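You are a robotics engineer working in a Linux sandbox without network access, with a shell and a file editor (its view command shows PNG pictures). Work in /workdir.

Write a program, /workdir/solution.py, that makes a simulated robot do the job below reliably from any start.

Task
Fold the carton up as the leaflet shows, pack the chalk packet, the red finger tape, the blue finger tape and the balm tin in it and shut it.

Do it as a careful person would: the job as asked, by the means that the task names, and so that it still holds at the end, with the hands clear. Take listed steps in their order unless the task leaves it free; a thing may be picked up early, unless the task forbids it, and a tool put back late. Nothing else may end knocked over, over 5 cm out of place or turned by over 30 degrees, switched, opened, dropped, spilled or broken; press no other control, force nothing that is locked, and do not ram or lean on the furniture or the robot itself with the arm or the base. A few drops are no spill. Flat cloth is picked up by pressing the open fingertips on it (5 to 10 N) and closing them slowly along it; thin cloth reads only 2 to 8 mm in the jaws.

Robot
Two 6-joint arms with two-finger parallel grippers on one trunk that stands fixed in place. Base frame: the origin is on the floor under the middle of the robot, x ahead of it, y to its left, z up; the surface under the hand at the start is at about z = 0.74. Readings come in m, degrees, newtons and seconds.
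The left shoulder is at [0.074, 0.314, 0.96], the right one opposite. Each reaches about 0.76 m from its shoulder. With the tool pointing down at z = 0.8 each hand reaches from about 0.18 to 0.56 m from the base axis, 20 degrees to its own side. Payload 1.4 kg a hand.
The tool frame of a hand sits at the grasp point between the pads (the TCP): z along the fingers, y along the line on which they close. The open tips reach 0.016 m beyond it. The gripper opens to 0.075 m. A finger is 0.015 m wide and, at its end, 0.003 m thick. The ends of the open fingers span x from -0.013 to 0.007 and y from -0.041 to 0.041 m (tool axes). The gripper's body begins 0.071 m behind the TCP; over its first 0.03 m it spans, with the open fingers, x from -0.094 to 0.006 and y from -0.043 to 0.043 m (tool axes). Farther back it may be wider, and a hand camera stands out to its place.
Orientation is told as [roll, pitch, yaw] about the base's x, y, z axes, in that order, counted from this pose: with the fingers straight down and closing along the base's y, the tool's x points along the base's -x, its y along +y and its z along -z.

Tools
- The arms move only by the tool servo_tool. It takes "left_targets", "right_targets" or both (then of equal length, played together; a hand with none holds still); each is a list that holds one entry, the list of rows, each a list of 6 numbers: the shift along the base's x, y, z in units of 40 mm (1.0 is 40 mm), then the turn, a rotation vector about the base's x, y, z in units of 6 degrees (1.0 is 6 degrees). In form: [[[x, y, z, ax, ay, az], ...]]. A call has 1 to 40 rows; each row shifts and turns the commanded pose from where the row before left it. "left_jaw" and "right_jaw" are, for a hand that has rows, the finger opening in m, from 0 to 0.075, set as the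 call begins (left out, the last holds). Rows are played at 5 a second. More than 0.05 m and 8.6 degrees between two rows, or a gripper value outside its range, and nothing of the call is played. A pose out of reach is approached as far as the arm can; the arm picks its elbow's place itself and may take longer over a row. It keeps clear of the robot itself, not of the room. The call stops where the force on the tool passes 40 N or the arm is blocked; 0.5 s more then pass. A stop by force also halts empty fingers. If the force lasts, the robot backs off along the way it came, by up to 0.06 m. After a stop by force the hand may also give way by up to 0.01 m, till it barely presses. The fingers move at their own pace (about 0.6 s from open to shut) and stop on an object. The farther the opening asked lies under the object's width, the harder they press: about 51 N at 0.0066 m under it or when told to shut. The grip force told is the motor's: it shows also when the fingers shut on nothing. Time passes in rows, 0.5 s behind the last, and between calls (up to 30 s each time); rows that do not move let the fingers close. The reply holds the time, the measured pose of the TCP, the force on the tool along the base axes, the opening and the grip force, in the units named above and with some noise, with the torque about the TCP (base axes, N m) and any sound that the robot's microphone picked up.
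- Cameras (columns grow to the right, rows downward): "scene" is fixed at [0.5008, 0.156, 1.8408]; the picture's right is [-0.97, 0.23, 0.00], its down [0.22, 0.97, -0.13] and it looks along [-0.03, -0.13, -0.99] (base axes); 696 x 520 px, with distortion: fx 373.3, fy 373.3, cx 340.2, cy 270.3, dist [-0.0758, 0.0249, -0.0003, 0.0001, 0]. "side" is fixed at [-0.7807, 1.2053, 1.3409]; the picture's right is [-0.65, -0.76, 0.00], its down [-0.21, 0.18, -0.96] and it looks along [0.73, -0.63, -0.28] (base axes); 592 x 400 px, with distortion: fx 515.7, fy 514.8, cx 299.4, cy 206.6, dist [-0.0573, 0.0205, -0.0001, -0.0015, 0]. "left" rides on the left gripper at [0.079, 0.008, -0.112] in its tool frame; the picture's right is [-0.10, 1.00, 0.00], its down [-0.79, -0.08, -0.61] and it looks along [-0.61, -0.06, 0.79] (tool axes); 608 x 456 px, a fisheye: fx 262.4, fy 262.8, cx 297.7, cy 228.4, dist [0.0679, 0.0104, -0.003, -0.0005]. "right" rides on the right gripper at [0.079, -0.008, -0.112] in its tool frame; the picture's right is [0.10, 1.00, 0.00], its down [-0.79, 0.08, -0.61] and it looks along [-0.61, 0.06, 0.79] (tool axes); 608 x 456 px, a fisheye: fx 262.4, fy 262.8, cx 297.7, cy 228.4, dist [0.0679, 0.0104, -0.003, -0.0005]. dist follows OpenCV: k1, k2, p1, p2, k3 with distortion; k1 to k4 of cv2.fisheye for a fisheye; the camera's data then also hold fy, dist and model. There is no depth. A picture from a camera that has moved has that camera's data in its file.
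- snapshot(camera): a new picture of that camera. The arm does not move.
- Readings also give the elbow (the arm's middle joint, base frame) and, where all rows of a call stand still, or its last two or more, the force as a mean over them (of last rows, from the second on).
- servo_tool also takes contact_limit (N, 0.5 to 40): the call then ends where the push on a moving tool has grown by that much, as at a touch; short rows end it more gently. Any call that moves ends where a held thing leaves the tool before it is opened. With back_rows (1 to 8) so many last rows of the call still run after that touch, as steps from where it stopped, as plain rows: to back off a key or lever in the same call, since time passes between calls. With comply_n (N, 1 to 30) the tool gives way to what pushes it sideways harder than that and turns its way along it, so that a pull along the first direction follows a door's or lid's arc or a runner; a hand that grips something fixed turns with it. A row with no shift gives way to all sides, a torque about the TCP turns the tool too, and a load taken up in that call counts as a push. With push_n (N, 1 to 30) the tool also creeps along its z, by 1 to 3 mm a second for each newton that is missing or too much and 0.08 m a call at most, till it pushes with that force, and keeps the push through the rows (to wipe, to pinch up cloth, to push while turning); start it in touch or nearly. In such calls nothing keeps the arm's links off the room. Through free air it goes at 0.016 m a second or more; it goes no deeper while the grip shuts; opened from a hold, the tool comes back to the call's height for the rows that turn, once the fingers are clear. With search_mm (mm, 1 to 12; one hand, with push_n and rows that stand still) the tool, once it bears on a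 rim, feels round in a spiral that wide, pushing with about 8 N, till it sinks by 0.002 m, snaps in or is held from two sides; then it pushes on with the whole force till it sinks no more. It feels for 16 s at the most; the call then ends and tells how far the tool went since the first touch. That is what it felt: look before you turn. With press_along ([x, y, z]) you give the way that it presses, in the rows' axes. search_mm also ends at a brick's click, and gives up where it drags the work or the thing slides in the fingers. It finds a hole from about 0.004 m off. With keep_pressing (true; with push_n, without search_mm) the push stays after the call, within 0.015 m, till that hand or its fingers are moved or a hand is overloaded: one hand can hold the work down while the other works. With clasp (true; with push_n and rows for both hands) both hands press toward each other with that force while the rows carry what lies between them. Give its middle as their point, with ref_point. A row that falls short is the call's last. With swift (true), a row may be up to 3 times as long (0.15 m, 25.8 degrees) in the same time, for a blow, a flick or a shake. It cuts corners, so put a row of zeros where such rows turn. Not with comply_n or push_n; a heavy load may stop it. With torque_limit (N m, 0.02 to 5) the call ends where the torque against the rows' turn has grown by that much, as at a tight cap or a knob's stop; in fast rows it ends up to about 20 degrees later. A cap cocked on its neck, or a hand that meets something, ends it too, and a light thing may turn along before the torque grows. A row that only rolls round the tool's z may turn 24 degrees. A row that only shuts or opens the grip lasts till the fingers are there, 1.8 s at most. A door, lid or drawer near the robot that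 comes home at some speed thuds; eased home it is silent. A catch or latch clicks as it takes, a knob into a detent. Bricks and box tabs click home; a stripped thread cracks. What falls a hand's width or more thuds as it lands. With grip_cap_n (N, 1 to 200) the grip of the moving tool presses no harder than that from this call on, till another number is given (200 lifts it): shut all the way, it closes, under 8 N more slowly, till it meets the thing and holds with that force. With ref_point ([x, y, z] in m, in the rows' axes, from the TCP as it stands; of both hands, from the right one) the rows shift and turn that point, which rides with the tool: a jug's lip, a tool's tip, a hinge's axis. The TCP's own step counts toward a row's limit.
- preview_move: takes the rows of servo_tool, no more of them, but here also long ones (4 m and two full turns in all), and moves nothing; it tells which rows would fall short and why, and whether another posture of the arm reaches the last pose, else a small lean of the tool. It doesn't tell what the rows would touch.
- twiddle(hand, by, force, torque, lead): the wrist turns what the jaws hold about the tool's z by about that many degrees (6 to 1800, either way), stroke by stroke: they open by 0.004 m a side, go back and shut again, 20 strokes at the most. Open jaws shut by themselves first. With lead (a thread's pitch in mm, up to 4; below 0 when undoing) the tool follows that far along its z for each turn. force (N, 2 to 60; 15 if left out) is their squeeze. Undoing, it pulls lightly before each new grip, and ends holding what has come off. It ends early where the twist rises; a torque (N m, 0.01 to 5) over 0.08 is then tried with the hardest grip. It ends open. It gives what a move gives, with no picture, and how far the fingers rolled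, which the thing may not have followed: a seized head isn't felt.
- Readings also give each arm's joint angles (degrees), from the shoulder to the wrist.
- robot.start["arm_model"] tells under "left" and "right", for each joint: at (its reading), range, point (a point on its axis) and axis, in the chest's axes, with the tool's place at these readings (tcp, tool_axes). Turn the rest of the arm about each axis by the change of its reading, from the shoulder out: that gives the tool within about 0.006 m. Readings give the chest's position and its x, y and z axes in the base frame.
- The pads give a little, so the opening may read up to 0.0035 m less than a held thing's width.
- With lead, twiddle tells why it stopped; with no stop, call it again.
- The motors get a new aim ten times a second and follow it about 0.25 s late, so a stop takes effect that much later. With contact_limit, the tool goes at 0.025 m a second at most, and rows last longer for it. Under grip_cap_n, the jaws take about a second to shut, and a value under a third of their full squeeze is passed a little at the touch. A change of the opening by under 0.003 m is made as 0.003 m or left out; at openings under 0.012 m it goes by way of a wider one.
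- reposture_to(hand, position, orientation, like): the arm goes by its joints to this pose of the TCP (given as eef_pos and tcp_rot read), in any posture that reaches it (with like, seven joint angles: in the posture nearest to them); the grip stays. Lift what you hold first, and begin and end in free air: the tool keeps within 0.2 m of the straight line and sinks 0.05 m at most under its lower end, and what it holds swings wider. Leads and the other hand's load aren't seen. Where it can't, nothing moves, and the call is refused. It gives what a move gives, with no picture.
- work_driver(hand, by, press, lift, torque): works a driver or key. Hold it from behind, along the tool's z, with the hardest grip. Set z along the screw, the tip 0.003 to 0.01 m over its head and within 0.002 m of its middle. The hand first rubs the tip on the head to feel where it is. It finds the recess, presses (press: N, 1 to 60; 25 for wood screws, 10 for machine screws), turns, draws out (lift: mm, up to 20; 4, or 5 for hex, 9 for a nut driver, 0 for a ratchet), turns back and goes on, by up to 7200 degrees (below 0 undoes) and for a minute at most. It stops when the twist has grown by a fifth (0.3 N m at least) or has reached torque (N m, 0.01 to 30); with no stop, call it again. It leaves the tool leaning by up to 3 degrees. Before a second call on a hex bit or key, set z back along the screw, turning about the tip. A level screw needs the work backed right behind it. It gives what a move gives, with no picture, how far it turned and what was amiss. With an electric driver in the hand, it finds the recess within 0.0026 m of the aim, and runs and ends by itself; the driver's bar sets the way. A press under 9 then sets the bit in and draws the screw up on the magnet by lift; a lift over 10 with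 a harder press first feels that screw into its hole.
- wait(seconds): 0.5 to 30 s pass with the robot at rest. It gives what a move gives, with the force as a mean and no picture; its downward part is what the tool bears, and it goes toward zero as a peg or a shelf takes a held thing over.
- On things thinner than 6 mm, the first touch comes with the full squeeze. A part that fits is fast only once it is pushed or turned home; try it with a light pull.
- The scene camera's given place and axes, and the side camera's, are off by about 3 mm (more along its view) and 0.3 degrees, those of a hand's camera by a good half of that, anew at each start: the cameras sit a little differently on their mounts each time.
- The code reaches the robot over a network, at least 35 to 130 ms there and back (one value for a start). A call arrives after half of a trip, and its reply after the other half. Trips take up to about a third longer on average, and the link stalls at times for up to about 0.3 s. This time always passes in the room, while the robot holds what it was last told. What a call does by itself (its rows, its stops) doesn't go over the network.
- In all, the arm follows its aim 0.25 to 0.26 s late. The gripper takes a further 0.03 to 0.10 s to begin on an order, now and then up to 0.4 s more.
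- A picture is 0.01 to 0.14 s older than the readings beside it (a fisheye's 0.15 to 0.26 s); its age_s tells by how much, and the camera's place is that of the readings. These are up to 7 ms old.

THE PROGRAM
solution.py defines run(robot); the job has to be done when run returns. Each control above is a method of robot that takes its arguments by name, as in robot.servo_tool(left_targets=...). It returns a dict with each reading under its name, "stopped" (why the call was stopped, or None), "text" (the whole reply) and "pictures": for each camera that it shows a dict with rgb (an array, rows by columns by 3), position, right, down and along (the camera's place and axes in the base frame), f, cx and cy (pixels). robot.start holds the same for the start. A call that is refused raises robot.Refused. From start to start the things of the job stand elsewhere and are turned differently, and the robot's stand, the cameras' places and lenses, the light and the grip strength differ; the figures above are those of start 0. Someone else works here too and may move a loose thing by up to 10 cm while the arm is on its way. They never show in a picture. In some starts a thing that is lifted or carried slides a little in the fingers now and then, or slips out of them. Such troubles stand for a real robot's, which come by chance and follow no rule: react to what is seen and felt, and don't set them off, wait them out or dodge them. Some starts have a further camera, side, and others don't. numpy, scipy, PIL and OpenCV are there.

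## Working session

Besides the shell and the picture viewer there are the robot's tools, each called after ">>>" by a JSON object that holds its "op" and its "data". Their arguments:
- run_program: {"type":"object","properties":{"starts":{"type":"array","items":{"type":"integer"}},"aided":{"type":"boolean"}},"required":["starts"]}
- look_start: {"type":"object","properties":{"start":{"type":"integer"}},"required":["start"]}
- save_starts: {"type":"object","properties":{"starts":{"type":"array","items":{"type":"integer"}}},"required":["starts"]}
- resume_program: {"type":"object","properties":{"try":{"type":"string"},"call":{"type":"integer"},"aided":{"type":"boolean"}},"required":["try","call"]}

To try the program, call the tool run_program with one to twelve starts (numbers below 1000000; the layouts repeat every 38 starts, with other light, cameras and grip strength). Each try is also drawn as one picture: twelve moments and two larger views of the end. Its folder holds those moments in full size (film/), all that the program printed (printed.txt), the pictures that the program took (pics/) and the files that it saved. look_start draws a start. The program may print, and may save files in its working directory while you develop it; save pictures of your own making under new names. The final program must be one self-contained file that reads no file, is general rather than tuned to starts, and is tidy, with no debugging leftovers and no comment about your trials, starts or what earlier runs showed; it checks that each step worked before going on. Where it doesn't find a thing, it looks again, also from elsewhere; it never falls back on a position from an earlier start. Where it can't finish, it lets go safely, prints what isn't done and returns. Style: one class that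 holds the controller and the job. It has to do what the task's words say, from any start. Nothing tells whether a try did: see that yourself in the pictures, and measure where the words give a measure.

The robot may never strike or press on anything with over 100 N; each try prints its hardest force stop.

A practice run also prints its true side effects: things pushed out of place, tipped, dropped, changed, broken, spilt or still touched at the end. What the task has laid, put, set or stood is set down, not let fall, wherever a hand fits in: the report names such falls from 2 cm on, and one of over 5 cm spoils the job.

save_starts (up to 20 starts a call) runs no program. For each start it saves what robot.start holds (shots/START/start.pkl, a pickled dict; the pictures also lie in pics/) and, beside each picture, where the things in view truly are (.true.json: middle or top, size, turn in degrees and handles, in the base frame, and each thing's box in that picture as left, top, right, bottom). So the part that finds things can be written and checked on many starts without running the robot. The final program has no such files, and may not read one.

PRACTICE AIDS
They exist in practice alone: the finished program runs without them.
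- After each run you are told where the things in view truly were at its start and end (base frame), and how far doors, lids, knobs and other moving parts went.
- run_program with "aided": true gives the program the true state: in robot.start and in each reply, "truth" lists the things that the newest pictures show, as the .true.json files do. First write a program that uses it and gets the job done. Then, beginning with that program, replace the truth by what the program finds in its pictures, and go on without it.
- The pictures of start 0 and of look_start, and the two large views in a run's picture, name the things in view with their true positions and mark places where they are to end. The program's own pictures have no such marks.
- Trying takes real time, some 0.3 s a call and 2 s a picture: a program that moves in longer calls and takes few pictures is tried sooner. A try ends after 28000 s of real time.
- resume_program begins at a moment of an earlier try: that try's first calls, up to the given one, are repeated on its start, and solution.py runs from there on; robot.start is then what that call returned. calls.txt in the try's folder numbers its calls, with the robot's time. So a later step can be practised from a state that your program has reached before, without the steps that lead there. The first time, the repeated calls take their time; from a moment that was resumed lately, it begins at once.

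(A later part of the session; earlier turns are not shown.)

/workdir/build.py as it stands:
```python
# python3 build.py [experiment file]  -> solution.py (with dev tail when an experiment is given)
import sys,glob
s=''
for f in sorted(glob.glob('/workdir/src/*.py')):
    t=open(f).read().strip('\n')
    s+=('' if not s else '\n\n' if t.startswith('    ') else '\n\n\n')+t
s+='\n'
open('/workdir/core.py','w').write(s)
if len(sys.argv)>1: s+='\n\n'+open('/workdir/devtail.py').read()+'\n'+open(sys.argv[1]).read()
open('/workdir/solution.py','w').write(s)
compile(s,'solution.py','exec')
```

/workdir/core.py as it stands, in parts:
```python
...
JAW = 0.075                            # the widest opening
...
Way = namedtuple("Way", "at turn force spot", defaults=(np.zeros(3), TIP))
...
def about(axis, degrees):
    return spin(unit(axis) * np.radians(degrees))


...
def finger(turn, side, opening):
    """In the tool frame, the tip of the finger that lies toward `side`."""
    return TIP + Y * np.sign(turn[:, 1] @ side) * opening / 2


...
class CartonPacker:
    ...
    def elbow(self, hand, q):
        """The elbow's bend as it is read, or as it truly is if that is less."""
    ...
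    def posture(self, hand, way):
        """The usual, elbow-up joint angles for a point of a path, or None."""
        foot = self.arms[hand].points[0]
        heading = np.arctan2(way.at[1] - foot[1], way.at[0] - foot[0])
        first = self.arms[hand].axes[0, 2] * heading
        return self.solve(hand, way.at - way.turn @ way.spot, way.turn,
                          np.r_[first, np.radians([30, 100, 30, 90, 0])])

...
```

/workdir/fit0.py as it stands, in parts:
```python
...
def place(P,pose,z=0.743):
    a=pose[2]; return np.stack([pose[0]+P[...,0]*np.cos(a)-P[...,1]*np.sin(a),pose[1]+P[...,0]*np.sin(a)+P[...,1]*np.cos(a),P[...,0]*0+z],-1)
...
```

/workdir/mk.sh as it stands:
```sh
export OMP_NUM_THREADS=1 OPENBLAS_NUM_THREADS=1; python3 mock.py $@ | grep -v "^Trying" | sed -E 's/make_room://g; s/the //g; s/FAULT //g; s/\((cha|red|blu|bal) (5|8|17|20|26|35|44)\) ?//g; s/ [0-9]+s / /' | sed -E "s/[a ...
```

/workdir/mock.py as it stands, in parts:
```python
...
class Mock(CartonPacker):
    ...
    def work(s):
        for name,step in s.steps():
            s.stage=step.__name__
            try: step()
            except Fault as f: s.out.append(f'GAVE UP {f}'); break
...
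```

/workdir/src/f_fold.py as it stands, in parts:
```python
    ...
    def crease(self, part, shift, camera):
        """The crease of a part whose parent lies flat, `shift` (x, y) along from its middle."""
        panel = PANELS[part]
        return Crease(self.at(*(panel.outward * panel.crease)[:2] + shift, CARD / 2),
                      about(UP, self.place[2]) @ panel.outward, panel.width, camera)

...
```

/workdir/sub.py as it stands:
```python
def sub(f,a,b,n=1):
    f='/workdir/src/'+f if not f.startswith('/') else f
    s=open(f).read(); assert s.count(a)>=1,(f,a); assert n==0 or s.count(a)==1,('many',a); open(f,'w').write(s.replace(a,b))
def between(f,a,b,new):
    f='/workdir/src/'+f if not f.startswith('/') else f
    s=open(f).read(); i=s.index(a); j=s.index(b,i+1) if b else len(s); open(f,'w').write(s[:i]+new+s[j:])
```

```bash
cd /workdir && cat src/e_about.py && sed -n 1,200p src/f_fold.py
```

```text
    # ------------------------------------------------------------------ getting about the carton

    def at(self, x, y, z=0.0):
        """A point given in the carton's frame."""
        return np.r_[self.place[:2], TABLE] + about(UP, self.place[2]) @ [x, y, z]

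    @property
    def lidward(self):
        return about(UP, self.place[2]) @ Y

    @property
    def robotward(self):
        return about(UP, self.place[2]) @ X * self.near

    def outward(self, hand):
        """From the carton toward the end that the hand works at."""
        return self.lidward if hand == self.back else -self.lidward

    def other(self, hand):
        return self.front if hand == self.back else self.back

    def clearance(self, start, end):
        """The level at which a hand passes over all that stands near the line between two points."""
        turns, shifts = panel_frames(self.place, self.folds)
        owner = RIMS[:, 6].astype(int)
        points = np.einsum("nij,nj->ni", turns[owner], RIMS[:, :3]) + shifts[owner] - start * [1, 1, 0]
        run = (end - start)[:2]
        nearest = np.clip(points[:, :2] @ run / max(run @ run, 1e-9), 0, 1)[:, None] * run
        return points[np.linalg.norm(points[:, :2] - nearest, axis=1) < 0.11, 2].max(initial=TABLE + 0.025) + 0.025

    def homeward(self, hand, point):
        return unit(np.r_[self.arms[hand].points[0, :2] - point[:2], 0])

    def lifted(self, hand, way, level):
        """The way raised to the level; the fingers swing outward where the arm would not reach so high."""
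        above, axis = raised(way, level), np.cross(UP, self.homeward(hand, way.at))
        for lean in range(8, 49, 8):
            q = self.posture(hand, above)
            if above.at[2] == way.at[2] or q is not None and self.elbow(hand, q) > np.radians(27):
                break
            above = raised(way._replace(turn=about(axis, lean) @ way.turn), level)
        return above

    def rise(self, hand, level):
        """Stop pushing, and lift the hand to the level."""
        here = self.aim(hand, self.arms[hand].spot)
        if here.force.any() or hull(here)[:, 2].min() < level - 0.004:
            self.move({hand: [raised(here, 0), self.lifted(hand, here, level)]})

    def travel(self, hand, way, jaw=None):
        """Go over the top of everything to a point of a path, and come down on it."""
        level = self.clearance(self.aim(hand).at, way.at)
        self.rise(hand, level)
        if hand in self.lost:
            self.find_command(hand)
        above = self.lifted(hand, way, level)
        self.move({hand: above}, step=0.03, degrees=7, **({} if jaw is None else dict(jaws={hand: jaw}, cap=200)))
        if above.at[2] > way.at[2] or way.force.any():
            self.move({hand: way}, step=0.012)

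    def withdraw(self, hand):
        home = HOME * [1, HANDS[hand], 1]
        if np.linalg.norm((self.aim(hand).at - home)[:2]) > 0.01:
            self.travel(hand, Way(home, DOWN))

    def recover(self):
        """Let go of the card and get both hands up and out of each other's way, from wherever they are."""
        first, second = sorted(HANDS, key=lambda hand: self.arms[hand].post is not None)
        for hand in first, second, first:       # the second may have been in the way of the first
            try:
                if hand in self.lost:
                    self.take_over(hand)
                if 0.002 < self.width(hand) < JAW - 0.005:
                    self.grip(hand, JAW, cap=200)
                self.rise(hand, TABLE + 0.13)
                if hand in self.lost:
                    self.find_command(hand)
                if self.place is not None:
                    self.withdraw(hand)
            except Fault as fault:
                print(f"The {hand} hand could not draw back:", fault)

    def hold(self, hand, spot, tilt, force, inward=0):
        """Hold the carton down at a spot of its frame, with shut fingers that slant in from the hand's end."""
        if self.arms[hand].post != spot:
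            turns = (slant(self.robotward, lean, -self.outward(hand), tilt) for lean in (0, 10, 20))
            way, = self.choose(hand, ([Way(self.at(*spot), turn, -force * UP - inward * self.outward(hand))]
                                      for turn in turns), elbow=30)
            self.travel(hand, Way(way.at + 0.006 * UP, way.turn), 0)
            self.move({hand: way}, step=0.004)
            self.arms[hand].post = spot

    def peer(self, hand, way, unsure):
        """Look at the carton from a pose, or from nearer home if that is out of reach, and note what has changed."""
        homeward, level = self.homeward(hand, way.at), hull(way)[:, 2].min() + 0.025 * (self.misses % 3)
        askew = np.arctan2(np.cross(way.turn[:, 0], homeward)[2], way.turn[:, 0] @ homeward)
        ways = (raised(Way(way.at + homeward * short,
                           about(np.cross(UP, homeward), 250 * short) @ spin(UP * askew * share) @ way.turn), level)
                for short, share in ((0, 0), (0.015, 0), (-0.02, 0), (0.03, 0.15), (0.06, 0.4), (0.1, 0.8), (0.14, 1)))
        self.travel(hand, self.choose(hand, ([way] for way in ways))[0], JAW)
        view = self.view(hand)
        self.note(view, unsure)
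        return view

    def look(self, hand, spot, camera, unsure, lean=15):
        """Look at a spot of the carton's frame from a side."""
        point = self.at(*spot)
        self.peer(hand, raised(Way(point, slant(camera, lean)), max(TABLE + 0.09, self.clearance(point, point))), unsure)

    def fold(self, failure, look, done, act, tries):
        """Persist in a fold; slide the carton where it has strayed, or where the work is out of reach."""
        def act_or_slide(attempt):
            ahead = np.clip(self.place[0], self.first_bench[0], self.bench[0] + 0.05)
            if (abs(np.r_[self.place[:2] - [ahead, self.bench[1]], wrap(self.place[2] - self.bench[2])]) > [0.04, 0.035, 9]).any():
                return self.bring(ahead)
            try:
                act(attempt)
            except OutOfReach as trouble:
                self.recover()
                self.bring(max(self.place[0] + trouble.shift, self.edge + 0.04))

        self.persist(failure, look, done, act_or_slide, tries)

    def bring_back(self):
        if self.place[0] > self.bench[0] + 0.02:
            self.bring(self.bench[0])

    def bring(self, ahead):
        """Slide the carton, under a fingertip of each hand, till it lies square at the bench and so far ahead."""
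        def miss():
            return np.r_[goal[:2] - self.place[:2], wrap(goal[2] - self.place[2])]

        def there():
            return (abs(miss()) < np.multiply([0.006, 0.012, 2.5], 1 + max(0, drags - 2) / 2)).all()

        def drag(attempt):
            nonlocal drags
            shift = miss() * 0.6 ** (attempt - drags)       # a shorter drag after one that could not be made
            places = [self.place + shift * part for part in np.linspace(0, 1, 2 + int(abs(shift[2]) / 8))]
            paths = {}
            for hand, y in (self.front, -0.06), (self.back, 0.19):
                x = self.near * np.clip((self.at(0, y)[0] - ahead) * 0.6, -0.06, min(0.06, ahead - self.edge - 0.025))
                points = [np.r_[place[:2], TABLE] + about(UP, place[2]) @ [x, y, CARD] for place in places]
                pull = unit(points[-1] - points[0]) * 5.5
                paths[hand] = self.choose(hand, (
                    [Way(point, slant(-X, lean), pull - 12 * UP) for point, lean in zip(points, np.linspace(*leans, len(points)))]
                    for leans in sorted(product((0, 12, 24), repeat=2), key=sum)))
            drags += 1
            for hand, ways in paths.items():
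                self.travel(hand, Way(ways[0].at + 0.003 * UP, ways[0].turn), 0)
            self.move({hand: ways[0]._replace(force=-12 * UP) for hand, ways in paths.items()}, step=0.004)
            starts = {hand: self.place_of(hand) - ways[0].at for hand, ways in paths.items()}
            self.move(paths, step=0.008)
            for _ in range(3):
                lags = {hand: (ways[-1].at + starts[hand] - self.place_of(hand)) * [1, 1, 0] for hand, ways in paths.items()}
                if max(map(np.linalg.norm, lags.values())) > 0.004:
                    self.move({hand: ways[-1]._replace(force=self.arms[hand].force + 170 * lags[hand].clip(-0.015, 0.015))
                               for hand, ways in paths.items()})
            ends = {hand: Way(np.r_[self.place_of(hand)[:2], TABLE + CARD], ways[-1].turn) for hand, ways in paths.items()}
            self.move({hand: [way._replace(force=-12 * UP), way, raised(way, TABLE + 0.08)] for hand, way in ends.items()})
            self.place = self.place + 0.9 * shift

        goal, drags = np.r_[ahead, self.bench[1:]], 0
        self.persist("the carton does not slide into place",
                     lambda: self.look(self.front, (0, -0.06), self.outward(self.front), {}), there, drag, 10)
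    # ------------------------------------------------------------------ folding

    def crease(self, part, shift, camera):
        """The crease of a part whose parent lies flat, `shift` (x, y) along from its middle."""
        panel = PANELS[part]
        return Crease(self.at(*(panel.outward * panel.crease)[:2] + shift, CARD / 2),
                      about(UP, self.place[2]) @ panel.outward, panel.width, camera)

    def start_fold(self, hand, crease, angle, attempt):
        """Bend flat card up: the inner finger, the heel, holds it down behind the crease; the outer one, the claw,
        takes its edge; and the hand rolls."""
        def heel(opening):
            return finger(level, -crease.out, opening + 0.002)

        def claw():
            return self.place_of(hand, finger(level, crease.out, self.width(hand))) @ crease.out

        def rolled(roll, force, share=1, closing=0):
            turn, opening = about(axis, roll) @ level, self.width(hand) - closing
            return Way(foot + turn @ (heel(opening * share) - heel(opening)), turn, force, heel(opening * share))

        def plan(lean):
            turn = slant(crease.camera, lean, crease.out, -2.7)
            return [Way(foot, about(axis, roll) @ turn, press, finger(turn, -crease.out, JAW)) for roll in (-2.5, 12, 24, 37)]

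        axis, press = np.cross(crease.out, UP), -26 * UP - 4 * crease.out
        foot = crease.at - crease.out * (JAW - crease.width * cos(angle) - 0.007) + CARD / 2 * UP
        if foot[0] < self.edge + 0.03:
            raise OutOfReach(hand, self.edge + 0.038 - foot[0])
        level = about(axis, 2.5) @ self.choose(hand, map(plan, (0, 12, 22, 28)))[0].turn
        self.travel(hand, Way(foot + 0.009 * UP, about(axis, -2) @ level, spot=heel(JAW)), JAW)
        askew = np.degrees(between(self.chain(hand, self.joints(hand))[1], self.pose(hand)[1])) @ axis
        touch, idle = np.interp(abs(askew), [3, 6], [25, 16]), self.now[hand + "_torque"] @ axis
        self.move({hand: [rolled(-2, -6 * UP, 0), rolled(0, -touch * UP, 0.2)]}, step=0.004, degrees=0.5)
        for part in np.linspace(0, 1, 10)[:-1]:
            share = (idle - self.now[hand + "_torque"] @ axis) / (touch * JAW / 2)
            if share > (0.5, 0.7, 0.25)[attempt % 3]:
                break
            self.move({hand: rolled(4 * (part + 1 / 9), -touch * UP, 0.2 + 0.8 * (part + 1 / 9))})
        for opening in 0.068, 0.063, 0.058:
            before = claw()
            self.grip(hand, opening, cap=200, rows=2)
            if before - claw() < 0.0025 or self.now[hand + "_gripper_force"] > 10:
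                break
        foot = np.r_[self.place_of(hand, heel(self.width(hand)))[:2], TABLE + CARD]
        ways = [rolled(4 * share, press, 0.2 + 0.8 * share) for share in np.linspace(part, 1, 7)[1:]]
        self.move({hand: ways + [rolled(20, press, 1, 0.005), rolled(37, press, 1, 0.012)]},
                  degrees=2, jaws={hand: 0.035}, cap=12 + attempt % 4)
        self.move({hand: rolled(37, -5 * UP)}, jaws={hand: JAW}, cap=200)
        self.move({hand: [raised(rolled(37, 0 * UP), TABLE + 0.007), raised(rolled(15, 0 * UP), TABLE + 0.063)]})

    def swing(self, hand, crease, start, end, press=0, seconds=0, tilts=(7, 1, -5), leans=(15, 25), opening=JAW):
        """Push started card over its crease with the outer finger's pad, and press it there for a while."""
        def contact(angle, tilt=0):
            inset = min(np.interp(angle, [60, 110], [0.010, 0.012]), crease.width * sin(min(angle, 90)) - 0.002)
            if angle < 86 - tilt:
                return crease.at + rising(out, angle) * crease.width - inset * (UP + out * sin(tilt))
            return crease.at + rising(out, angle) * (crease.width - inset) - rising(out, angle + 90) * CARD / 2

        def plan(tilt, lean):
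            turn = slant(crease.camera, lean, -out, tilt)
            spot = finger(turn, out, opening) + 0.002 * X
            return [Way(contact(start, tilt) + out * 0.012, turn, spot=spot)] + [
                Way(contact(angle, tilt), turn, -rising(out, angle) * 5 * ramp(angle, 75, 35), spot) for angle in angles]

        out, last = crease.out, end - 15 * (press > 0)
        angles = np.linspace(start, last, 2 + int((last - start) / 16))
        first, touch, *ways = self.choose(hand, (plan(tilt, lean) for tilt in tilts for lean in leans))
        self.travel(hand, first, opening)
        self.move({hand: touch}, step=0.01)
        self.lead(hand, [(way, rising(out, angle + 90)) for way, angle in zip(ways, angles[1:])],
                  0.21 / crease.width * ramp(start, 95, 45), 8 if press else 12)
        if press:
            self.move({hand: first._replace(at=contact(end), force=unit(rising(out, end + 90) - UP) * press)}, step=0.004)
        if seconds:
            self.call("wait", seconds=seconds)
        back = [crease.at + rising(out, angle) * (crease.width - 0.008) - rising(out, angle + 90) * CARD
                for angle in np.arange(end, 85, -12)]
        self.move({hand: [first._replace(at=at) for at in back + [crease.at + out * 0.012 + UP * 0.08]]}, step=0.015)

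    def fold_sides(self):
        self.fold_side(-self.near)
        self.bring(max(self.bench[0], self.edge + 0.114))
        self.fold_side(self.near)

    def fold_side(self, sign):
        """Card springs back, so a side is folded well past upright, harder each time, till it stays."""
        hand, name = self.front, SIDE_NAMES[sign]
        side, press, unsure = f"{name} side", 12 if sign == self.near else 14.5, {}

        def act(attempt):
            nonlocal press
            crease, angle = self.crease(side, (0, -0.023), self.outward(hand)), self.folds[side]
            if angle < 17:
                unsure[side] = 0, angle + 40
                self.withdraw(self.back)
                self.start_fold(hand, crease, angle, attempt)
                return
            press = min(20, press + np.clip(0.6 * (89 - angle), 1, 3) * (angle > 70))
            unsure.update({side: (10, 110), f"{name} front ear": (-50, 10), f"{name} back ear": (-50, 10)})
            self.hold(self.back, (0, 0.065, CARD), 30, 22)
            self.swing(hand, crease, min(angle, 75), 150, press, 15)

        self.fold(f"the {side} does not stay up", lambda: self.look_at_side(sign, unsure),
                  lambda: self.folds[side] > 86.5, act, 12)

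    def look_at_side(self, sign, unsure):
        self.look(self.front, (0.04 * sign, -0.11), self.outward(self.front), unsure, 28)

    def fold_ears(self):
        self.bring_back()
        for hand in self.back, self.front:
            self.withdraw(self.other(hand))
            for sign in self.near, -self.near:
                self.fold_ear(hand, sign)
        for sign in -self.near, self.near:
            self.right_side(sign)

    def right_side(self, sign):
        """A side that has sagged would hold its ears up in the way of the inner wall."""
        side, tries = f"{SIDE_NAMES[sign]} side", 0

        def act(_):
            nonlocal tries
            tries += 1
            self.hold(self.back, (0, 0.108, CARD), 30, 24)
            self.swing(self.front, self.crease(side, (0, -0.01), self.outward(self.front)), 72, 93 + 4 * tries)

        self.fold(f"the {side} sags", lambda: self.look_at_side(sign, {side: (66, 100)}),
                  lambda: self.folds[side] > 87.5 - 2 * tries, act, 6)

    def fold_ear(self, hand, sign):
        back = hand == self.back
        ear = f"{SIDE_NAMES[sign]} {'back' if back else 'front'} ear"
        end, gap = 1 if back else -1, 0.014

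        def act(_):
            nonlocal gap
            self.hold(self.other(hand), *(((0, -0.05, CARD), 30, 15) if back else ((0, 0.108, CARD), 30, 24)))
            corner = self.at(sign * 0.0965, end * 0.078)
            axes = self.outward(hand), -sign * self.near * self.robotward
            if self.folds[ear] < 30:
                self.start_ear(hand, corner, *axes, self.folds[ear])
            else:
                gap = max(0.007, gap - 0.004 * (self.folds[ear] > 65))
                self.squeeze_ear(hand, corner, *axes, min(self.folds[ear], 60), gap)

        self.fold(f"the {ear} does not stay in",
                  lambda: self.look(hand, (0.04 * sign, 0.11 * end), self.outward(hand), {ear: (-50, 120)}),
                  lambda: self.folds[ear] > 81, act, 8)

    def start_ear(self, hand, corner, ahead, inward, start):
        """Push an ear, which stands `ahead` from its corner, round to the inside with the outer finger's pad."""
        def plan(yaw, lean, tilt):
            ways = []
            for angle in np.r_[start - 17, start - 3, np.linspace(start + 5, 85, 10), 60, 30]:
                twist = np.interp(angle, [0, 50], [0, yaw])
                across = inward * cos(angle) - ahead * sin(angle)
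                facing = inward * cos(twist) - ahead * sin(twist)
                turn = slant(ahead * cos(twist) + inward * sin(twist), lean, facing, tilt)
                ways.append(Way(corner + (ahead * cos(angle) + inward * sin(angle)) * 0.047
                                - across * np.interp(angle - twist, [0, 60], [0.0015, 0.007])
                                + UP * np.interp(angle, [0, 60], [0.012, 0.02]),
                                turn, across * 2 * (1 < len(ways) < 12), finger(turn, -facing, 0.06)))
            return ways + [raised(ways[-1], TABLE + 0.065)]

        self.grip(hand, 0.06, cap=200, rows=3)
        ways = self.choose(hand, (plan(yaw, *tilts) for yaw in (35, 20, 5) for tilts in ((20, 8), (28, 8), (28, 3))))
        self.travel(hand, ways[0])
        self.move({hand: ways[1:12]}, step=0.012)
        self.move({hand: ways[12:]}, step=0.012)

    def squeeze_ear(self, hand, corner, ahead, inward, start, gap):
        """Draw an ear on round with the inner finger, and squeeze it toward its side till `gap` is left.

        The finger rises on the way, which keeps the ear's lower corner from digging in.
        """
        def plan(yaw, lean, tilt):
            ways = []
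            for angle, opening in zip(angles, [0.055] * 5 + [0.05, 0.044, 0.034, gap]):
                twist = np.interp(angle, [40, 105], [yaw, 0])
                across = inward * cos(angle) - ahead * sin(angle)
                turn = slant(ahead * cos(twist) + inward * sin(twist), lean, X, tilt)
                ways.append(Way(corner - inward * 0.001 + (ahead * cos(angle) + inward * sin(angle)) * 0.041
                                - across * 0.006 + UP * np.interp(angle, [start, 100], [0.015, 0.028]), turn,
                                across * np.interp(angle, [start, 70, 100, 130], [0, 1.5, 1.5, 0]),
                                finger(turn, inward, opening + 0.004)))
            return ways

        angles = [start - 25, start, 65, 80, 100, 115, 130, 145, 180 - np.degrees(np.arcsin((gap - 0.006) / 0.041))]
        self.grip(hand, 0.055, cap=200, rows=3)
        ways = self.choose(hand, (plan(yaw, *tilts) for yaw in (30, 15, 0)
                                  for tilts in ((20, 0), (28, 0), (20, -6), (28, 6), (28, 12))))
        self.travel(hand, ways[0])
        self.move({hand: ways[1:5]}, step=0.012)
        self.move({hand: ways[5:7]}, step=0.008, jaws={hand: 0.044})
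        self.move({hand: ways[7:]}, step=0.008, jaws={hand: gap})
        self.move({hand: raised(ways[-1], TABLE + 0.067)}, step=0.008, jaws={hand: gap + 0.012})

    def fold_front(self):
```

```bash
cd /workdir && sed -n 200,420p src/f_fold.py && cat src/h_shut.py
```

```text
    def fold_front(self):
        """The inner wall is started first, but only so far that a finger gets under it: its crease has to stay stiff."""
        hand, clicks, unsure, pressed, started = self.front, self.clicks, {}, False, False

        def bent(*parts):
            return sum(self.folds[part] for part in parts)

        def look():
            if self.clicks > clicks:
                unsure.clear()
                self.folds.update({"front wall": 90, "wall top": 88, "inner wall": 92})
            self.look(hand, (0, -0.12), self.robotward, unsure)

        def act(attempt):
            nonlocal pressed, started
            if bent("front wall") > 80:         # only the rolled-in inner wall keeps it so upright
                if pressed:
                    self.hold(self.back, (0.01 * self.near, 0.01, CARD), 18, 22)
                    self.travel(hand, Way(self.at(0, -0.074, 0.022), slant(self.robotward)), 0.04)
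                    self.stroke_front(9 + 3 * (attempt % 3))
                self.press_wall_top()
                pressed = True
            elif bent("front wall") < 20 and bent("wall top", "inner wall") < (6 if started else 18):
                unsure["inner wall"], started = (0, 50), True
                self.hold(self.back, (0, 0.108, CARD), 30, 24)
                crease = Crease(self.at(0.028 * self.near, -0.134, CARD / 2), -self.lidward, 0.05, self.robotward)
                self.start_fold(hand, crease, bent("wall top", "inner wall"), attempt)
            else:
                flat, pressed = bent("front wall") < 20, False
                unsure.update({"front wall": (0, 100), "inner wall": (0, bent("inner wall") + 12 if flat else 120)})
                self.hold(self.back, (0.01 * self.near, 0.01, CARD), 18, 22)
                if flat:
                    started = False
                    self.lift_front()
                    self.folds["front wall"] = 45
                else:
                    self.roll_front()
                    self.folds.update({"front wall": 90, "wall top": 70, "inner wall": 105})

        self.fold("the inner wall's tabs do not click in", look, lambda: pressed and self.clicks > clicks, act, 18)
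        self.locked = [part for part in PARTS if re.search("front|top|inner|side", part)]
        self.folds.update(dict.fromkeys(self.locked, 90.0))

    def lift_front(self):
        """Get a finger under the inner wall's raised edge and push the front wall up past upright."""
        hand, out = self.front, -self.lidward
        bends = np.cumsum([self.folds[part] for part in ("front wall", "wall top", "inner wall")])
        widths = np.array([PANELS[part].width for part in ("front wall", "wall top", "inner wall")])
        length = widths @ (cos(bends) - sin(bends)) + 0.0045
        turn = slant(self.robotward, 0, -out, 45)
        spot = finger(turn, out, JAW)
        self.travel(hand, Way(self.at(0, -0.0935 - widths @ cos(bends), 0.002), turn, spot=spot), JAW)
        self.move({hand: Way(self.at(0, -0.0815 - length, 0.002), turn, -out * 2.5, spot)}, step=0.01)
        self.move({hand: [Way(self.at(0, -0.0815) + rising(out, angle) * np.interp(angle, [4, 30, 100], [length, 0.072, 0.07]),
                              turn, rising(out, angle + 90) * 3.5 * min(1, angle / 20)
                              - rising(out, angle) * 2 * ramp(angle, 60, 30), spot)
                          for angle in np.linspace(8, 105, 16)]}, step=0.01)
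        self.move({hand: [Way(self.at(0, y, z), turn, spot=spot) for y, z in ((-0.11, 0.07), (-0.15, 0.075), (-0.17, 0.12))]})

    def roll_front(self):
        """Roll the inner wall over the ears and down with the inner finger.

        The finger pushes close to the inner wall's crease; from farther out only that one would give, not the wall top's.
        """
        hand, inward = self.front, self.lidward

        def way(y, z, opening, force=0 * UP, tilt=25):
            turn = slant(self.robotward, 0, inward, tilt)
            return Way(self.at(0, y, z), turn, force, finger(turn, inward, opening + 0.002))

        def rolling(bend, wall, opening, force):
            top = np.clip(bend - 33, 0, 90)
            return way(-0.0815 - 0.0492 * cos(wall) + 0.0067 * sin(top) + inset * sin(bend) - 0.002 * cos(bend),
                       0.0015 + 0.0492 * sin(wall) + 0.0067 * cos(top) + inset * cos(bend) + 0.002 * sin(bend),
                       opening, force)

        if self.folds["wall top"] + self.folds["inner wall"] < 50:
            opening, push, inset = 0.045, 0, 0.011
            self.travel(hand, way(-0.15, 0.067, opening), opening)
            self.move({hand: [way(-0.12, 0.067, opening), rolling(20, 90, opening, rising(inward, -10) * 4)]}, step=0.01)
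            for bend, force in (45, 12), (65, 14):
                self.move({hand: rolling(bend, 90, opening, rising(inward, -bend) * force)}, step=0.005)
        else:       # card that is bent already would slide from under the inner finger, so the outer one raises the wall
            opening, push, inset = 0.028, 3, 0.013
            self.travel(hand, way(-0.15, 0.064, 0.037, tilt=45), 0.037)
            self.lead(hand, [(way(y, 0.064, 0.037, tilt=45), inward) for y in (-0.1, -0.08, -0.066, -0.056)], 1, 6, slack=0.003)
        for more in 0, 3, 6, 9:
            pressing = rolling(82, 88, opening, (push + more) * inward - (14 + more) * UP)
            self.move({hand: pressing}, step=0.005, jaws={hand: opening})
            if self.place_of(hand, pressing.spot)[2] < TABLE + 0.051:
                break
        else:
            self.rise(hand, TABLE + 0.1)
            raise Fault("the inner wall does not go over the ears")
        self.move({hand: rolling(90, 88, 0.026, -14 * UP)}, step=0.005, jaws={hand: 0.026})
        for z, tilt in (0.044, 22), (0.036, 15), (0.026, 8):
            self.move({hand: way(-0.083 + 0.026 * cos(tilt), z, 0.026, -13 * UP, tilt)}, step=0.005)
        self.move({hand: Way(self.at(0, -0.078, 0.016), slant(self.robotward), -5 * UP)}, step=0.006, jaws={hand: 0.016})
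        for opening in 0.007, 0.03:
            self.grip(hand, opening, rows=4)
        self.stroke_front(10)

    def stroke_front(self, squeeze):
        """Pinch the double wall lightly and stroke it down, which draws the inner wall's tabs into their slots."""
        hand, turn = self.front, slant(self.robotward)
        self.move({hand: Way(self.at(0, -0.077, 0.022), turn)}, step=0.01)
        self.grip(hand, 0, cap=squeeze, rows=8)
        self.move({hand: Way(self.at(0, -0.078, 0.012), turn, -(6 + squeeze) * UP)}, step=0.001)
        self.move({hand: Way(self.at(0, -0.078, 0.008), turn)})
        for opening in 0.03, 0.06:
            self.grip(hand, opening, cap=200, rows=4)
        self.rise(hand, TABLE + 0.1)

    def press_wall_top(self):
        """Press the rolled wall down over each of its tabs, so that they click into the base."""
        hand, turn = self.front, slant(self.outward(self.front))
        self.withdraw(self.back)
        for x in -0.04, 0.04:
            self.travel(hand, Way(self.at(x, -0.078, 0.06), turn), 0)
            for force in 7, 16, 26:
                self.move({hand: Way(self.at(x, -0.078, 0.053), turn, -force * UP)})

    def crease_lid(self):
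        """The wings and the flap need the table behind the lid, so they are creased while it lies flat."""
        for sign in -self.near, self.near:
            self.crease_wing(sign)
        self.bring_back()
        self.crease_flap()

    def crease_wing(self, sign):
        hand, wing, unsure = self.back, f"{SIDE_NAMES[sign]} wing", {}

        def act(attempt):
            angle = self.folds[wing]
            if angle < 17:
                unsure[wing] = 0, angle + 45
                self.withdraw(self.front)
                self.start_fold(hand, self.crease(wing, (0, 0.22), self.lidward), angle, attempt)
            else:
                unsure[wing] = 10, 110
                self.hold(self.front, (0, 0.16, CARD), 30, 22)
                self.swing(hand, self.crease(wing, (0, 0.245), self.lidward), min(angle, 75), 168, 14, 10 * (angle > 70))

        self.fold(f"the lid's {wing} does not stay up", lambda: self.look(hand, (0.05 * sign, 0.27), self.lidward, unsure, 22),
                  lambda: self.folds[wing] > 88.5, act, 10)

    def crease_flap(self):
        """The flap is left short of square: its spring against the front wall is what keeps the lid shut."""
        hand, end, unsure = self.back, 112, {}

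        def act(attempt):
            nonlocal end
            crease, angle = self.crease("flap", (0, 0), self.robotward), self.folds["flap"]
            if angle < 17:
                unsure["flap"] = 0, angle + 40
                self.withdraw(self.front)
                self.start_fold(hand, crease, angle, attempt)
            else:
                unsure["flap"] = 10, 90
                end = min(140, end + (56 - angle) / 0.6 * (angle > 38))
                self.hold(self.front, (0, 0.195, CARD), 30, 22)
                self.swing(hand, crease, angle, end, tilts=[35], leans=(0, 12), opening=0.04)

        self.fold("the flap does not stay up", lambda: self.look(hand, (0.05 * self.near, 0.3), self.robotward, unsure),
                  lambda: self.folds["flap"] > 49, act, 10)

    def fold_back(self):
        unsure = {}

        def act(_):
            self.hold(self.front, (0, -0.01, CARD), 20, 22)
            if self.folds["back wall"] < 10:
                unsure["back wall"] = 0, 30
                self.lift_lid()
            else:
                unsure["back wall"] = 6, 60
                self.push_back_wall()

        turn = slant(self.robotward, 0, -self.lidward, 20)
        self.persist("the back wall does not come up",
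                     lambda: self.peer(self.back, Way(self.at(0.07 * self.near, 0.3, 0.17), turn), unsure),
                     lambda: self.folds["back wall"] > 28, act, 6)

    def lift_lid(self):
        """Lift the lid by its near wing, so that it stays high enough for a finger to get under it."""
        hand, lidward, turn = self.back, self.lidward, slant(self.lidward)

        def way(angle, force=0):
            at = self.at(0.09 * self.near, 0.0815, CARD / 2) + rising(lidward, angle) * 0.12 + rising(lidward, angle + 90) * 0.018
            return Way(at, turn, force * (rising(lidward, angle + 90) * 2.5 + rising(lidward, angle) * 2))

        self.travel(hand, way(self.folds["back wall"]), 0.04)
        self.grip(hand, 0, cap=10)
        self.move({hand: [way(angle, 1) for angle in np.arange(8, 61, 8.5)]}, step=0.01)
        self.move({hand: [way(angle) for angle in (50, 40, 30)]}, step=0.01)
        self.grip(hand, 0.04, cap=200)
        self.move({hand: Way(way(30).at + 0.07 * UP - 0.03 * lidward, turn)})

    def on_lid(self, wall, lid, distance):
        """A point of the lid's outside and the way to push there, with the back wall and the lid at these angles."""
        inward = rising(self.lidward, wall + lid + 90)
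        return (self.at(0, 0.0815, CARD / 2) + rising(self.lidward, wall) * 0.049
                + rising(self.lidward, wall + lid) * distance - inward * 0.002), inward

    def push_back_wall(self):
        """Push the lid up from below till the back wall stands, and hold it so till the crease has set."""
        hand, lidward = self.back, self.lidward
        turn = slant(self.robotward, 0, -lidward, 45)
        spot = finger(turn, lidward, JAW)
        under = self.on_lid(self.folds["back wall"], self.folds["lid"], 0.153)[0]
        under[2] = max(TABLE + 0.006, under[2] - 0.028)
        self.travel(hand, Way(under + lidward * 0.04, turn, spot=spot), JAW)
        self.move({hand: Way(under - lidward * 0.018, turn, spot=spot)}, step=0.015)
        steps = [self.on_lid(angle, 5, 0.128) for angle in (*range(15, 86, 10), 93)]
        self.lead(hand, [(Way(at, turn, spot=spot), inward) for at, inward in steps], 1.5, 5)
        self.call("wait", seconds=15)
        self.move({hand: [Way(self.on_lid(angle, 0, 0.128)[0], turn, spot=spot) for angle in range(80, 29, -10)]}, step=0.01)
        self.move({hand: Way(self.at(0, 0.32, 0.1), turn, spot=spot)})
        self.folds["back wall"] = 42
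    # ------------------------------------------------------------------ shutting

    def shut(self):
        unsure = {}

        def look():
            self.withdraw(self.back)
            turn = slant(self.robotward, 5, self.lidward, 35)
            self.inside = self.peer(self.front, Way(self.at(0.05 * self.near, -0.1, 0.13), turn), unsure)

        def closed():
            return self.folds["back wall"] + self.folds["lid"]

        def covered():
            top = np.array([[self.at(x, y, 0.05) for x in np.arange(-0.08, 0.08, 0.004)] for y in np.arange(-0.07, 0.07, 0.004)])
            return likeness(read(self.inside, project(self.inside, top)), "blue").mean() < 0.01

        def act(_):
            unsure.update({"back wall": (32, 92), "lid": (0, 96)})
            if closed() < 158:
                self.close_lid()
            self.press_lid()
            self.folds.update({"back wall": 88, "lid": 94, "flap": 85})

        self.persist("the lid does not stay shut", look, lambda: closed() > 176 and covered(), act, 5)

    def close_lid(self):
        """The back hand folds the lid over between its fingers; the front one leads the flap in behind the wall."""
        front, back, lidward = self.front, self.back, self.lidward

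        def pushing(wall, lid, distance, tilt):
            at, inward = self.on_lid(wall, lid, distance)
            turn = slant(self.robotward, 0, -lidward, tilt)
            return Way(at, turn, spot=finger(turn, -lidward, JAW + 0.002)), inward

        def backing(wall, opening=0, tilt=56):
            turn, inward = slant(self.robotward, 0, -lidward, tilt), rising(lidward, wall + 90)
            at = self.at(0, 0.0815, CARD / 2) + rising(lidward, wall) * 0.038 - inward * 0.003
            return Way(at, turn, spot=finger(turn, lidward, opening + 0.002)), inward

        def guiding(y, z):
            return Way(self.at(0, y, z), slant(self.robotward, 0, lidward, 17))

        wall, lid = self.folds["back wall"], self.folds["lid"]
        self.hold(front, (-0.055 * self.near, -0.079, 0.053), 55, 20, inward=3)
        if lid < 25:
            opening, steps = JAW, [pushing(angle, 5, 0.125, 45) for angle in (wall, 55, 70, 80, 90) if angle >= wall]
            steps += [pushing(90, *step) for step in ((20, 0.12, 45), (34, 0.11, 39), (44, 0.085, 32), (52, 0.066, 29))]
        else:       # a lid that is bent already would catch its wings behind the ears, so the wall itself is pushed up
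            opening, steps = 0, [backing(angle) for angle in np.linspace(wall, 87, 5)]
        first = steps[0][0]
        self.travel(back, first._replace(at=first.at + lidward * 0.06), opening)
        self.move({back: first})
        force = self.lead(back, steps[1:], 1.5, 7 if opening else 5, slack=0.004)
        if not opening:
            for opening, tilt, share in (0.025, 56, 0.8), (0.05, 56, 0.7), (JAW, 54, 0.7), (JAW, 42, 0.4):
                self.move({back: backing(87, opening, tilt)[0]._replace(force=-share * force * lidward)}, jaws={back: opening})
            force = 1.5
        steps = [pushing(90, 60, 0.064, 33)] + [pushing(90, 64.5, 0.064, 32)] * 3
        force = self.lead(back, steps, force, 8, slack=0.003)
        way, inward = steps[-1]
        if (way.at - self.place_of(back, way.spot)) @ inward > 0.011:
            raise Fault("the lid is caught")
        post = raised(self.aim(front), 0)
        self.move({front: [post, post._replace(at=post.at - lidward * 0.04 + UP * 0.012), guiding(-0.115, 0.078)]}, step=0.01)
        push = self.lead(front, [(guiding(y, z), lidward) for y, z in (
            (-0.098, 0.078), (-0.09, 0.075), (-0.082, 0.071), (-0.076, 0.068), (-0.07, 0.066))], 0, 6, slack=0.002)
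        for lid, z in (68, 0.058), (71, 0.055), (76, 0.055), (80, 0.055):
            self.move({front: guiding(-0.07, z)._replace(force=lidward * push)}, step=0.005)
            force = self.lead(back, [pushing(90, lid, 0.064, 32)], force, 14, slack=0.002)
        self.move({front: [guiding(-0.07, 0.06), guiding(-0.12, 0.065), guiding(-0.15, 0.09)]}, step=0.01)
        self.rise(back, TABLE + 0.085)
        self.folds.update({"back wall": 88, "lid": 84})

    def press_lid(self):
        """Press the lid home near its front edge."""
        hand, turn = self.back, slant(self.robotward, 0, -self.lidward, 25)
        self.withdraw(self.front)
        self.travel(hand, Way(self.at(0, -0.035, 0.055 + 0.12 * cos(self.folds["lid"] - 4)), turn), 0)
        self.move({hand: Way(self.at(0, -0.035, 0.053), turn, -8 * UP)}, step=0.006)
        self.rise(hand, TABLE + 0.12)


def run(robot):
    CartonPacker(robot).work()
```

```bash
cd /workdir && cat mock.py
```

```text
# kinematic mock: no physics, truth for vision; reports Faults and hull conflicts
import sys,json,pickle,traceback
from off import *
import os; SEED=int(os.environ.get('SEED',0))
class Ref(Exception): pass
class Mock(CartonPacker):
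    def __init__(s,n):
        class R: start=pickle.load(open(f'/workdir/shots/{n}/start.pkl','rb')); Refused=Ref
        s.w={h:JAW for h in HANDS}; s.n=n; s.out=[]; s.rowsn=0; s.stage=''; s.carrying=None; s.seenw=set(); s.ready=False
        super().__init__(R); s.ready=True; s.rng=np.random.default_rng(n+SEED)
        for a in s.arms.values(): a.error=s.rng.normal(size=len(ARM_ERROR))*ARM_ERROR*.8
        d=json.load(open(f'/workdir/shots/{n}/pics/000_scene.true.json')); T=d if isinstance(d,list) else d['things']
        for c in 'side','left','right':
            try: d=json.load(open(f'/workdir/shots/{n}/pics/000_{c}.true.json')); T+=d if isinstance(d,list) else d['things']
            except FileNotFoundError: pass
        s.true={}
        for t in T:
            if 'centre' not in t or 'yaw' not in t: continue
            k=t['name']; k=('red ' if t['centre'][1]>0 else 'blue ')+k if k=='finger tape' else k
            s.true.setdefault(k,np.r_[t['centre'][:2],t['yaw']])
    def joints(s,h): return s.arms[h].goal if s.ready else super().joints(h)
    def load(s,h): return np.zeros(6)
    def width(s,h): return s.w[h]
    def call(s,control,**a):
        if control=='snapshot': return s.robot.start
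        return dict(text='',stopped=None)
    def peer(s,*a):
        super().peer(*a); return s.view('scene') if s.stage=='shut' else None
    def view(s,c): return super().view(c) if c=='scene' or s.stage=='get_bearings' else None
    def note(s,v,u): pass
    def bring(s,x):
        if x not in (s.bench[0],s.first_bench[0]): s.out.append(f'[{s.stage[-5:]} {x:.3f}]')
        super().bring(x); s.place=np.r_[x,s.bench[1:]]+s.rng.uniform(-1,1,3)*[.006,.012,2.5]
    def warn(s,*a):
        k=(s.stage,a[0])
        if k not in s.seenw: s.seenw.add(k); s.out.append(f'{s.stage}:'+' '.join(str(x) for x in a))
    def send(s,commands,extras):
        for h,cs in commands.items():
            s.arms[h].command=cs[-1]; s.rowsn+=len(cs)/len(commands)+3/len(commands)
            if h+'_jaw' in extras: s.w[h]=max(extras[h+'_jaw'],.048 if s.carrying else 0)
    def play(s,plans,*a,**k):
        for h,plan in plans.items():
            for r in plan:
                tcp,turn=s.true_pose(h,r[:6]); H=hull(Way(tcp,turn,spot=np.zeros(3))); H[[0,5]]=tcp+(np.array([[0,1,0],[0,-1,0]])*(s.w[h]/2+.003)+TIP)@turn.T
                if H[:,1].min()<s.wall: s.warn('wall',round(H[:,1].min()-s.wall,3))
                if not s.clear_of_room(Way(tcp,turn,spot=np.zeros(3))): s.warn('room',h[0],tcp.round(2))
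                if H[:,2].min()<TABLE-.002: s.warn('table',round(H[:,2].min()-TABLE,3))
                if (tcp+GRIPPER_CORNERS@turn.T)[:,0].min()<CHEST_FRONT-.005: s.warn('chest',h[0],tcp.round(2))
                if r[2]<np.radians(22): s.warn('stretch',h[0],tcp.round(2))
                for name,p in s.items.items():
                    if name!=s.carrying and name not in s.inbox and any(np.linalg.norm(q[:2]-p[:2])<ITEMS[name].radius+.004 and q[2]<TABLE+.028 for q in H): s.warn('hit '+name[:4],h[0])
        super().play(plans,*a,**k)
    inbox=()
    def survey(s):
        super().survey(); s.edge=.16 if s.n in(4,9,25) else s.edge; s.ground=(TABLE_GRID[...,0]>s.edge)&(TABLE_GRID[...,0]<s.edge+.55)&(TABLE_GRID[...,1]>s.wall); s.place=s.true['carton'].copy(); s.items={k:s.true[k].copy() for k in ITEMS if k in s.true}
        if s.n==4: s.leaflet=TABLE_GRID[(TABLE_GRID[...,0]>.54)&(TABLE_GRID[...,0]<.75)&(abs(TABLE_GRID[...,1])<.22)]
        for k in ITEMS: s.items.setdefault(k,np.array([.33,.45,0]))
    def find_item(s,v,name,c,span,cell):
        if v is not None: return super().find_item(v,name,c,span,cell)
        return (1,s.items[name]) if np.linalg.norm(s.items[name][:2]-c[:2])<span else (0,None)
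    def calibrate(s,hand,spread):
        for k in range(12): s.move({hand:s.viewpoint(hand,spread,k<5)},step=.025,degrees=7)
        return True
    def recover(s):
        x=sys.exc_info()[1]
        if x and not(isinstance(x,OutOfReach) and traceback.extract_tb(x.__traceback__)[0].name=='act_or_slide'): s.warn('FAULT',x,[f.name for f in traceback.extract_tb(x.__traceback__)][2:5]); s.carrying=None
        super().recover()
    def carry(s,name,take,put):
        s.carrying=name; s.out.append(f"({name[:3]} {np.degrees(np.arccos(-take.turn[2,2])):.0f})"); super().carry(name,take,put); s.carrying=None
        if np.linalg.norm(put.at[:2]-s.place[:2])<.07: s.inbox=(*s.inbox,name)
    def draw_near(s,name): s.carrying=name; s.out.append('(draw)'); super().draw_near(name); s.carrying=None
    def which(s,c):
        return min(('right side','left side','inner wall','right wing','left wing','flap'),key=lambda p:abs((c.at-s.at(0,0))@(about(UP,s.place[2])@PANELS[p].outward)-PANELS[p].crease)+(('wing' in p)!=((c.at-s.at(0,0))@s.lidward>.15) and p!='flap'))
    def start_fold(s,h,c,*a): super().start_fold(h,c,*a); s.folds[s.which(c)]=22
    def swing(s,h,c,*a,**k): super().swing(h,c,*a,**k); p=s.which(c); s.folds[p]=56 if p=='flap' else 92
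    def fold_ear(s,hand,sign): s.ear=f"{SIDE_NAMES[sign]} {'back' if hand==s.back else 'front'} ear"; super().fold_ear(hand,sign)
    def right_side(s,sign): s.folds[f'{SIDE_NAMES[sign]} side']=82; super().right_side(sign)
    def start_ear(s,*a): super().start_ear(*a); s.folds[s.ear]=45
    def squeeze_ear(s,*a): super().squeeze_ear(*a); s.folds[s.ear]=88
    def lift_front(s): super().lift_front(); s.folds['front wall']=45
    def roll_front(s):
        s.place_of=lambda *a:np.zeros(3)
        try: super().roll_front()
        finally: del s.place_of
    def press_wall_top(s): super().press_wall_top(); s.clicks+=2
    def lift_lid(s): super().lift_lid(); s.folds['back wall']=18
    def work(s):
        for name,step in s.steps():
            s.stage=step.__name__
            try: step()
            except Fault as f: s.out.append(f'GAVE UP {f}'); break
def one(n):
    c=Mock(n)
    try: c.work()
    except Exception as x: c.out.append(repr(x)+str([(f.name,f.lineno) for f in traceback.extract_tb(x.__traceback__)][-3:]))
    return f'{n}: {c.rowsn/5:.0f}s '+' '.join(c.out)
if __name__=='__main__':
    from multiprocessing import Pool
    with Pool() as p:
        for r in p.imap(one,[int(a) for a in sys.argv[1:]] or range(38)): print(r[:420],flush=True)
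```

```bash
cd /workdir && cat > dbg.py <<'E'
import sys,traceback
from mock import *
class M2(Mock):
    def line(s,hand,ways,step,degrees):
        try: return super().line(hand,ways,step,degrees)
        except Fault as f:
            fr=[x for x in traceback.extract_stack() if x.name=='start_fold']
            print('FAIL',f,[x.line[:90] for x in fr][-1:], 'goal',np.degrees(s.arms[hand].goal).round(), 'w',s.w[hand],'place',s.place.round(3),'edge',round(s.edge,3))
            print(np.degrees(s.arms[hand].limits).round().tolist())
            for w in ways:
                q=s.posture(hand,w); print('  ',None if q is None else (np.degrees(q).round(),round(np.degrees(s.elbow(hand,q)))))
            sys.exit()
M2(int(sys.argv[1])).work()
E
for n in 11 19 25; do python3 dbg.py $n; done
```

```text
FAIL the right hand cannot reach [ 0.403 -0.167  0.743] ['self.move({hand: rolled(37, -5 * UP)}, jaws={hand: JAW}, cap=200)'] goal [ 19.  64.  62.  85.  72. -72.] w 0.035 place [  0.47    0.054 180.955] edge 0.355
[[-148.0, 173.0], [-88.0, 118.0], [2.0, 175.0], [-88.0, 88.0], [2.0, 178.0], [-118.0, 118.0]]
   None
FAIL the left hand cannot reach [0.382 0.082 0.743] ['self.move({hand: rolled(37, -5 * UP)}, jaws={hand: JAW}, cap=200)'] goal [ 29.  67.  55.  85.  64. -62.] w 0.035 place [  0.465   0.055 177.684] edge 0.35
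[[-148.0, 173.0], [-88.0, 118.0], [2.0, 175.0], [-88.0, 88.0], [2.0, 178.0], [-118.0, 118.0]]
   None
FAIL the left hand cannot reach [0.312 0.073 0.743] ['self.move({hand: rolled(37, -5 * UP)}, jaws={hand: JAW}, cap=200)'] goal [ 37.  63.  67.  85.  69. -59.] w 0.035 place [  0.396   0.052 181.801] edge 0.16
[[-148.0, 173.0], [-88.0, 118.0], [2.0, 175.0], [-88.0, 88.0], [2.0, 178.0], [-118.0, 118.0]]
   None
```

```bash
cd /workdir && cat > ed.py <<'E'
from sub import *
sub('f_fold.py','''            return [Way(foot, about(axis, roll) @ turn, press, finger(turn, -crease.out, JAW)) for roll in (-2.5, 12, 24, 37)]
''','''            return [Way(foot, about(axis, roll) @ turn, press, finger(turn, -crease.out, opening))
                    for roll, opening in ((-2.5, JAW), (12, JAW), (24, JAW), (37, JAW), (37, 0.05))]
''')
E
python3 ed.py; sed -i 's/def draw_near(s,name): s.carrying=name; s.out.append(.(draw).); super().draw_near(name); s.carrying=None/def turn_packet(s,name): s.carrying=name; s.out.append("(turn)"); super().turn_packet(name); s.items[name][2]+=30; s.carrying=None/' mock.py; python3 build.py; ./mk.sh 11 19 25 34 37 5; grep -n "cannot reach" runs/123_start*/printed.txt runs/108_start*/printed.txt runs/099_start*/printed.txt | cut -c1-200
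```

```text
11: [sides 0.469] [e_lid 0.464] (blu 38) 
19: [sides 0.464] [e_lid 0.461] (turn) (cha 54) (bal 48) 
25: [_ears 0.380] 
34: [sides 0.469] [e_lid 0.450] [e_lid 0.464] 
37: [sides 0.464] [e_lid 0.448] [e_lid 0.460] (blu 32) 
5: [sides 0.414] (blu 51) 
runs/123_start72/printed.txt:1:Trying again: the right hand cannot reach [ 0.528 -0.132  0.743]
runs/099_start49/printed.txt:1:Trying again: the right hand cannot reach [ 0.52  -0.137  0.82 ]
runs/099_start57/printed.txt:1:Trying again: the left hand cannot reach [0.5   0.115 0.82 ]
```

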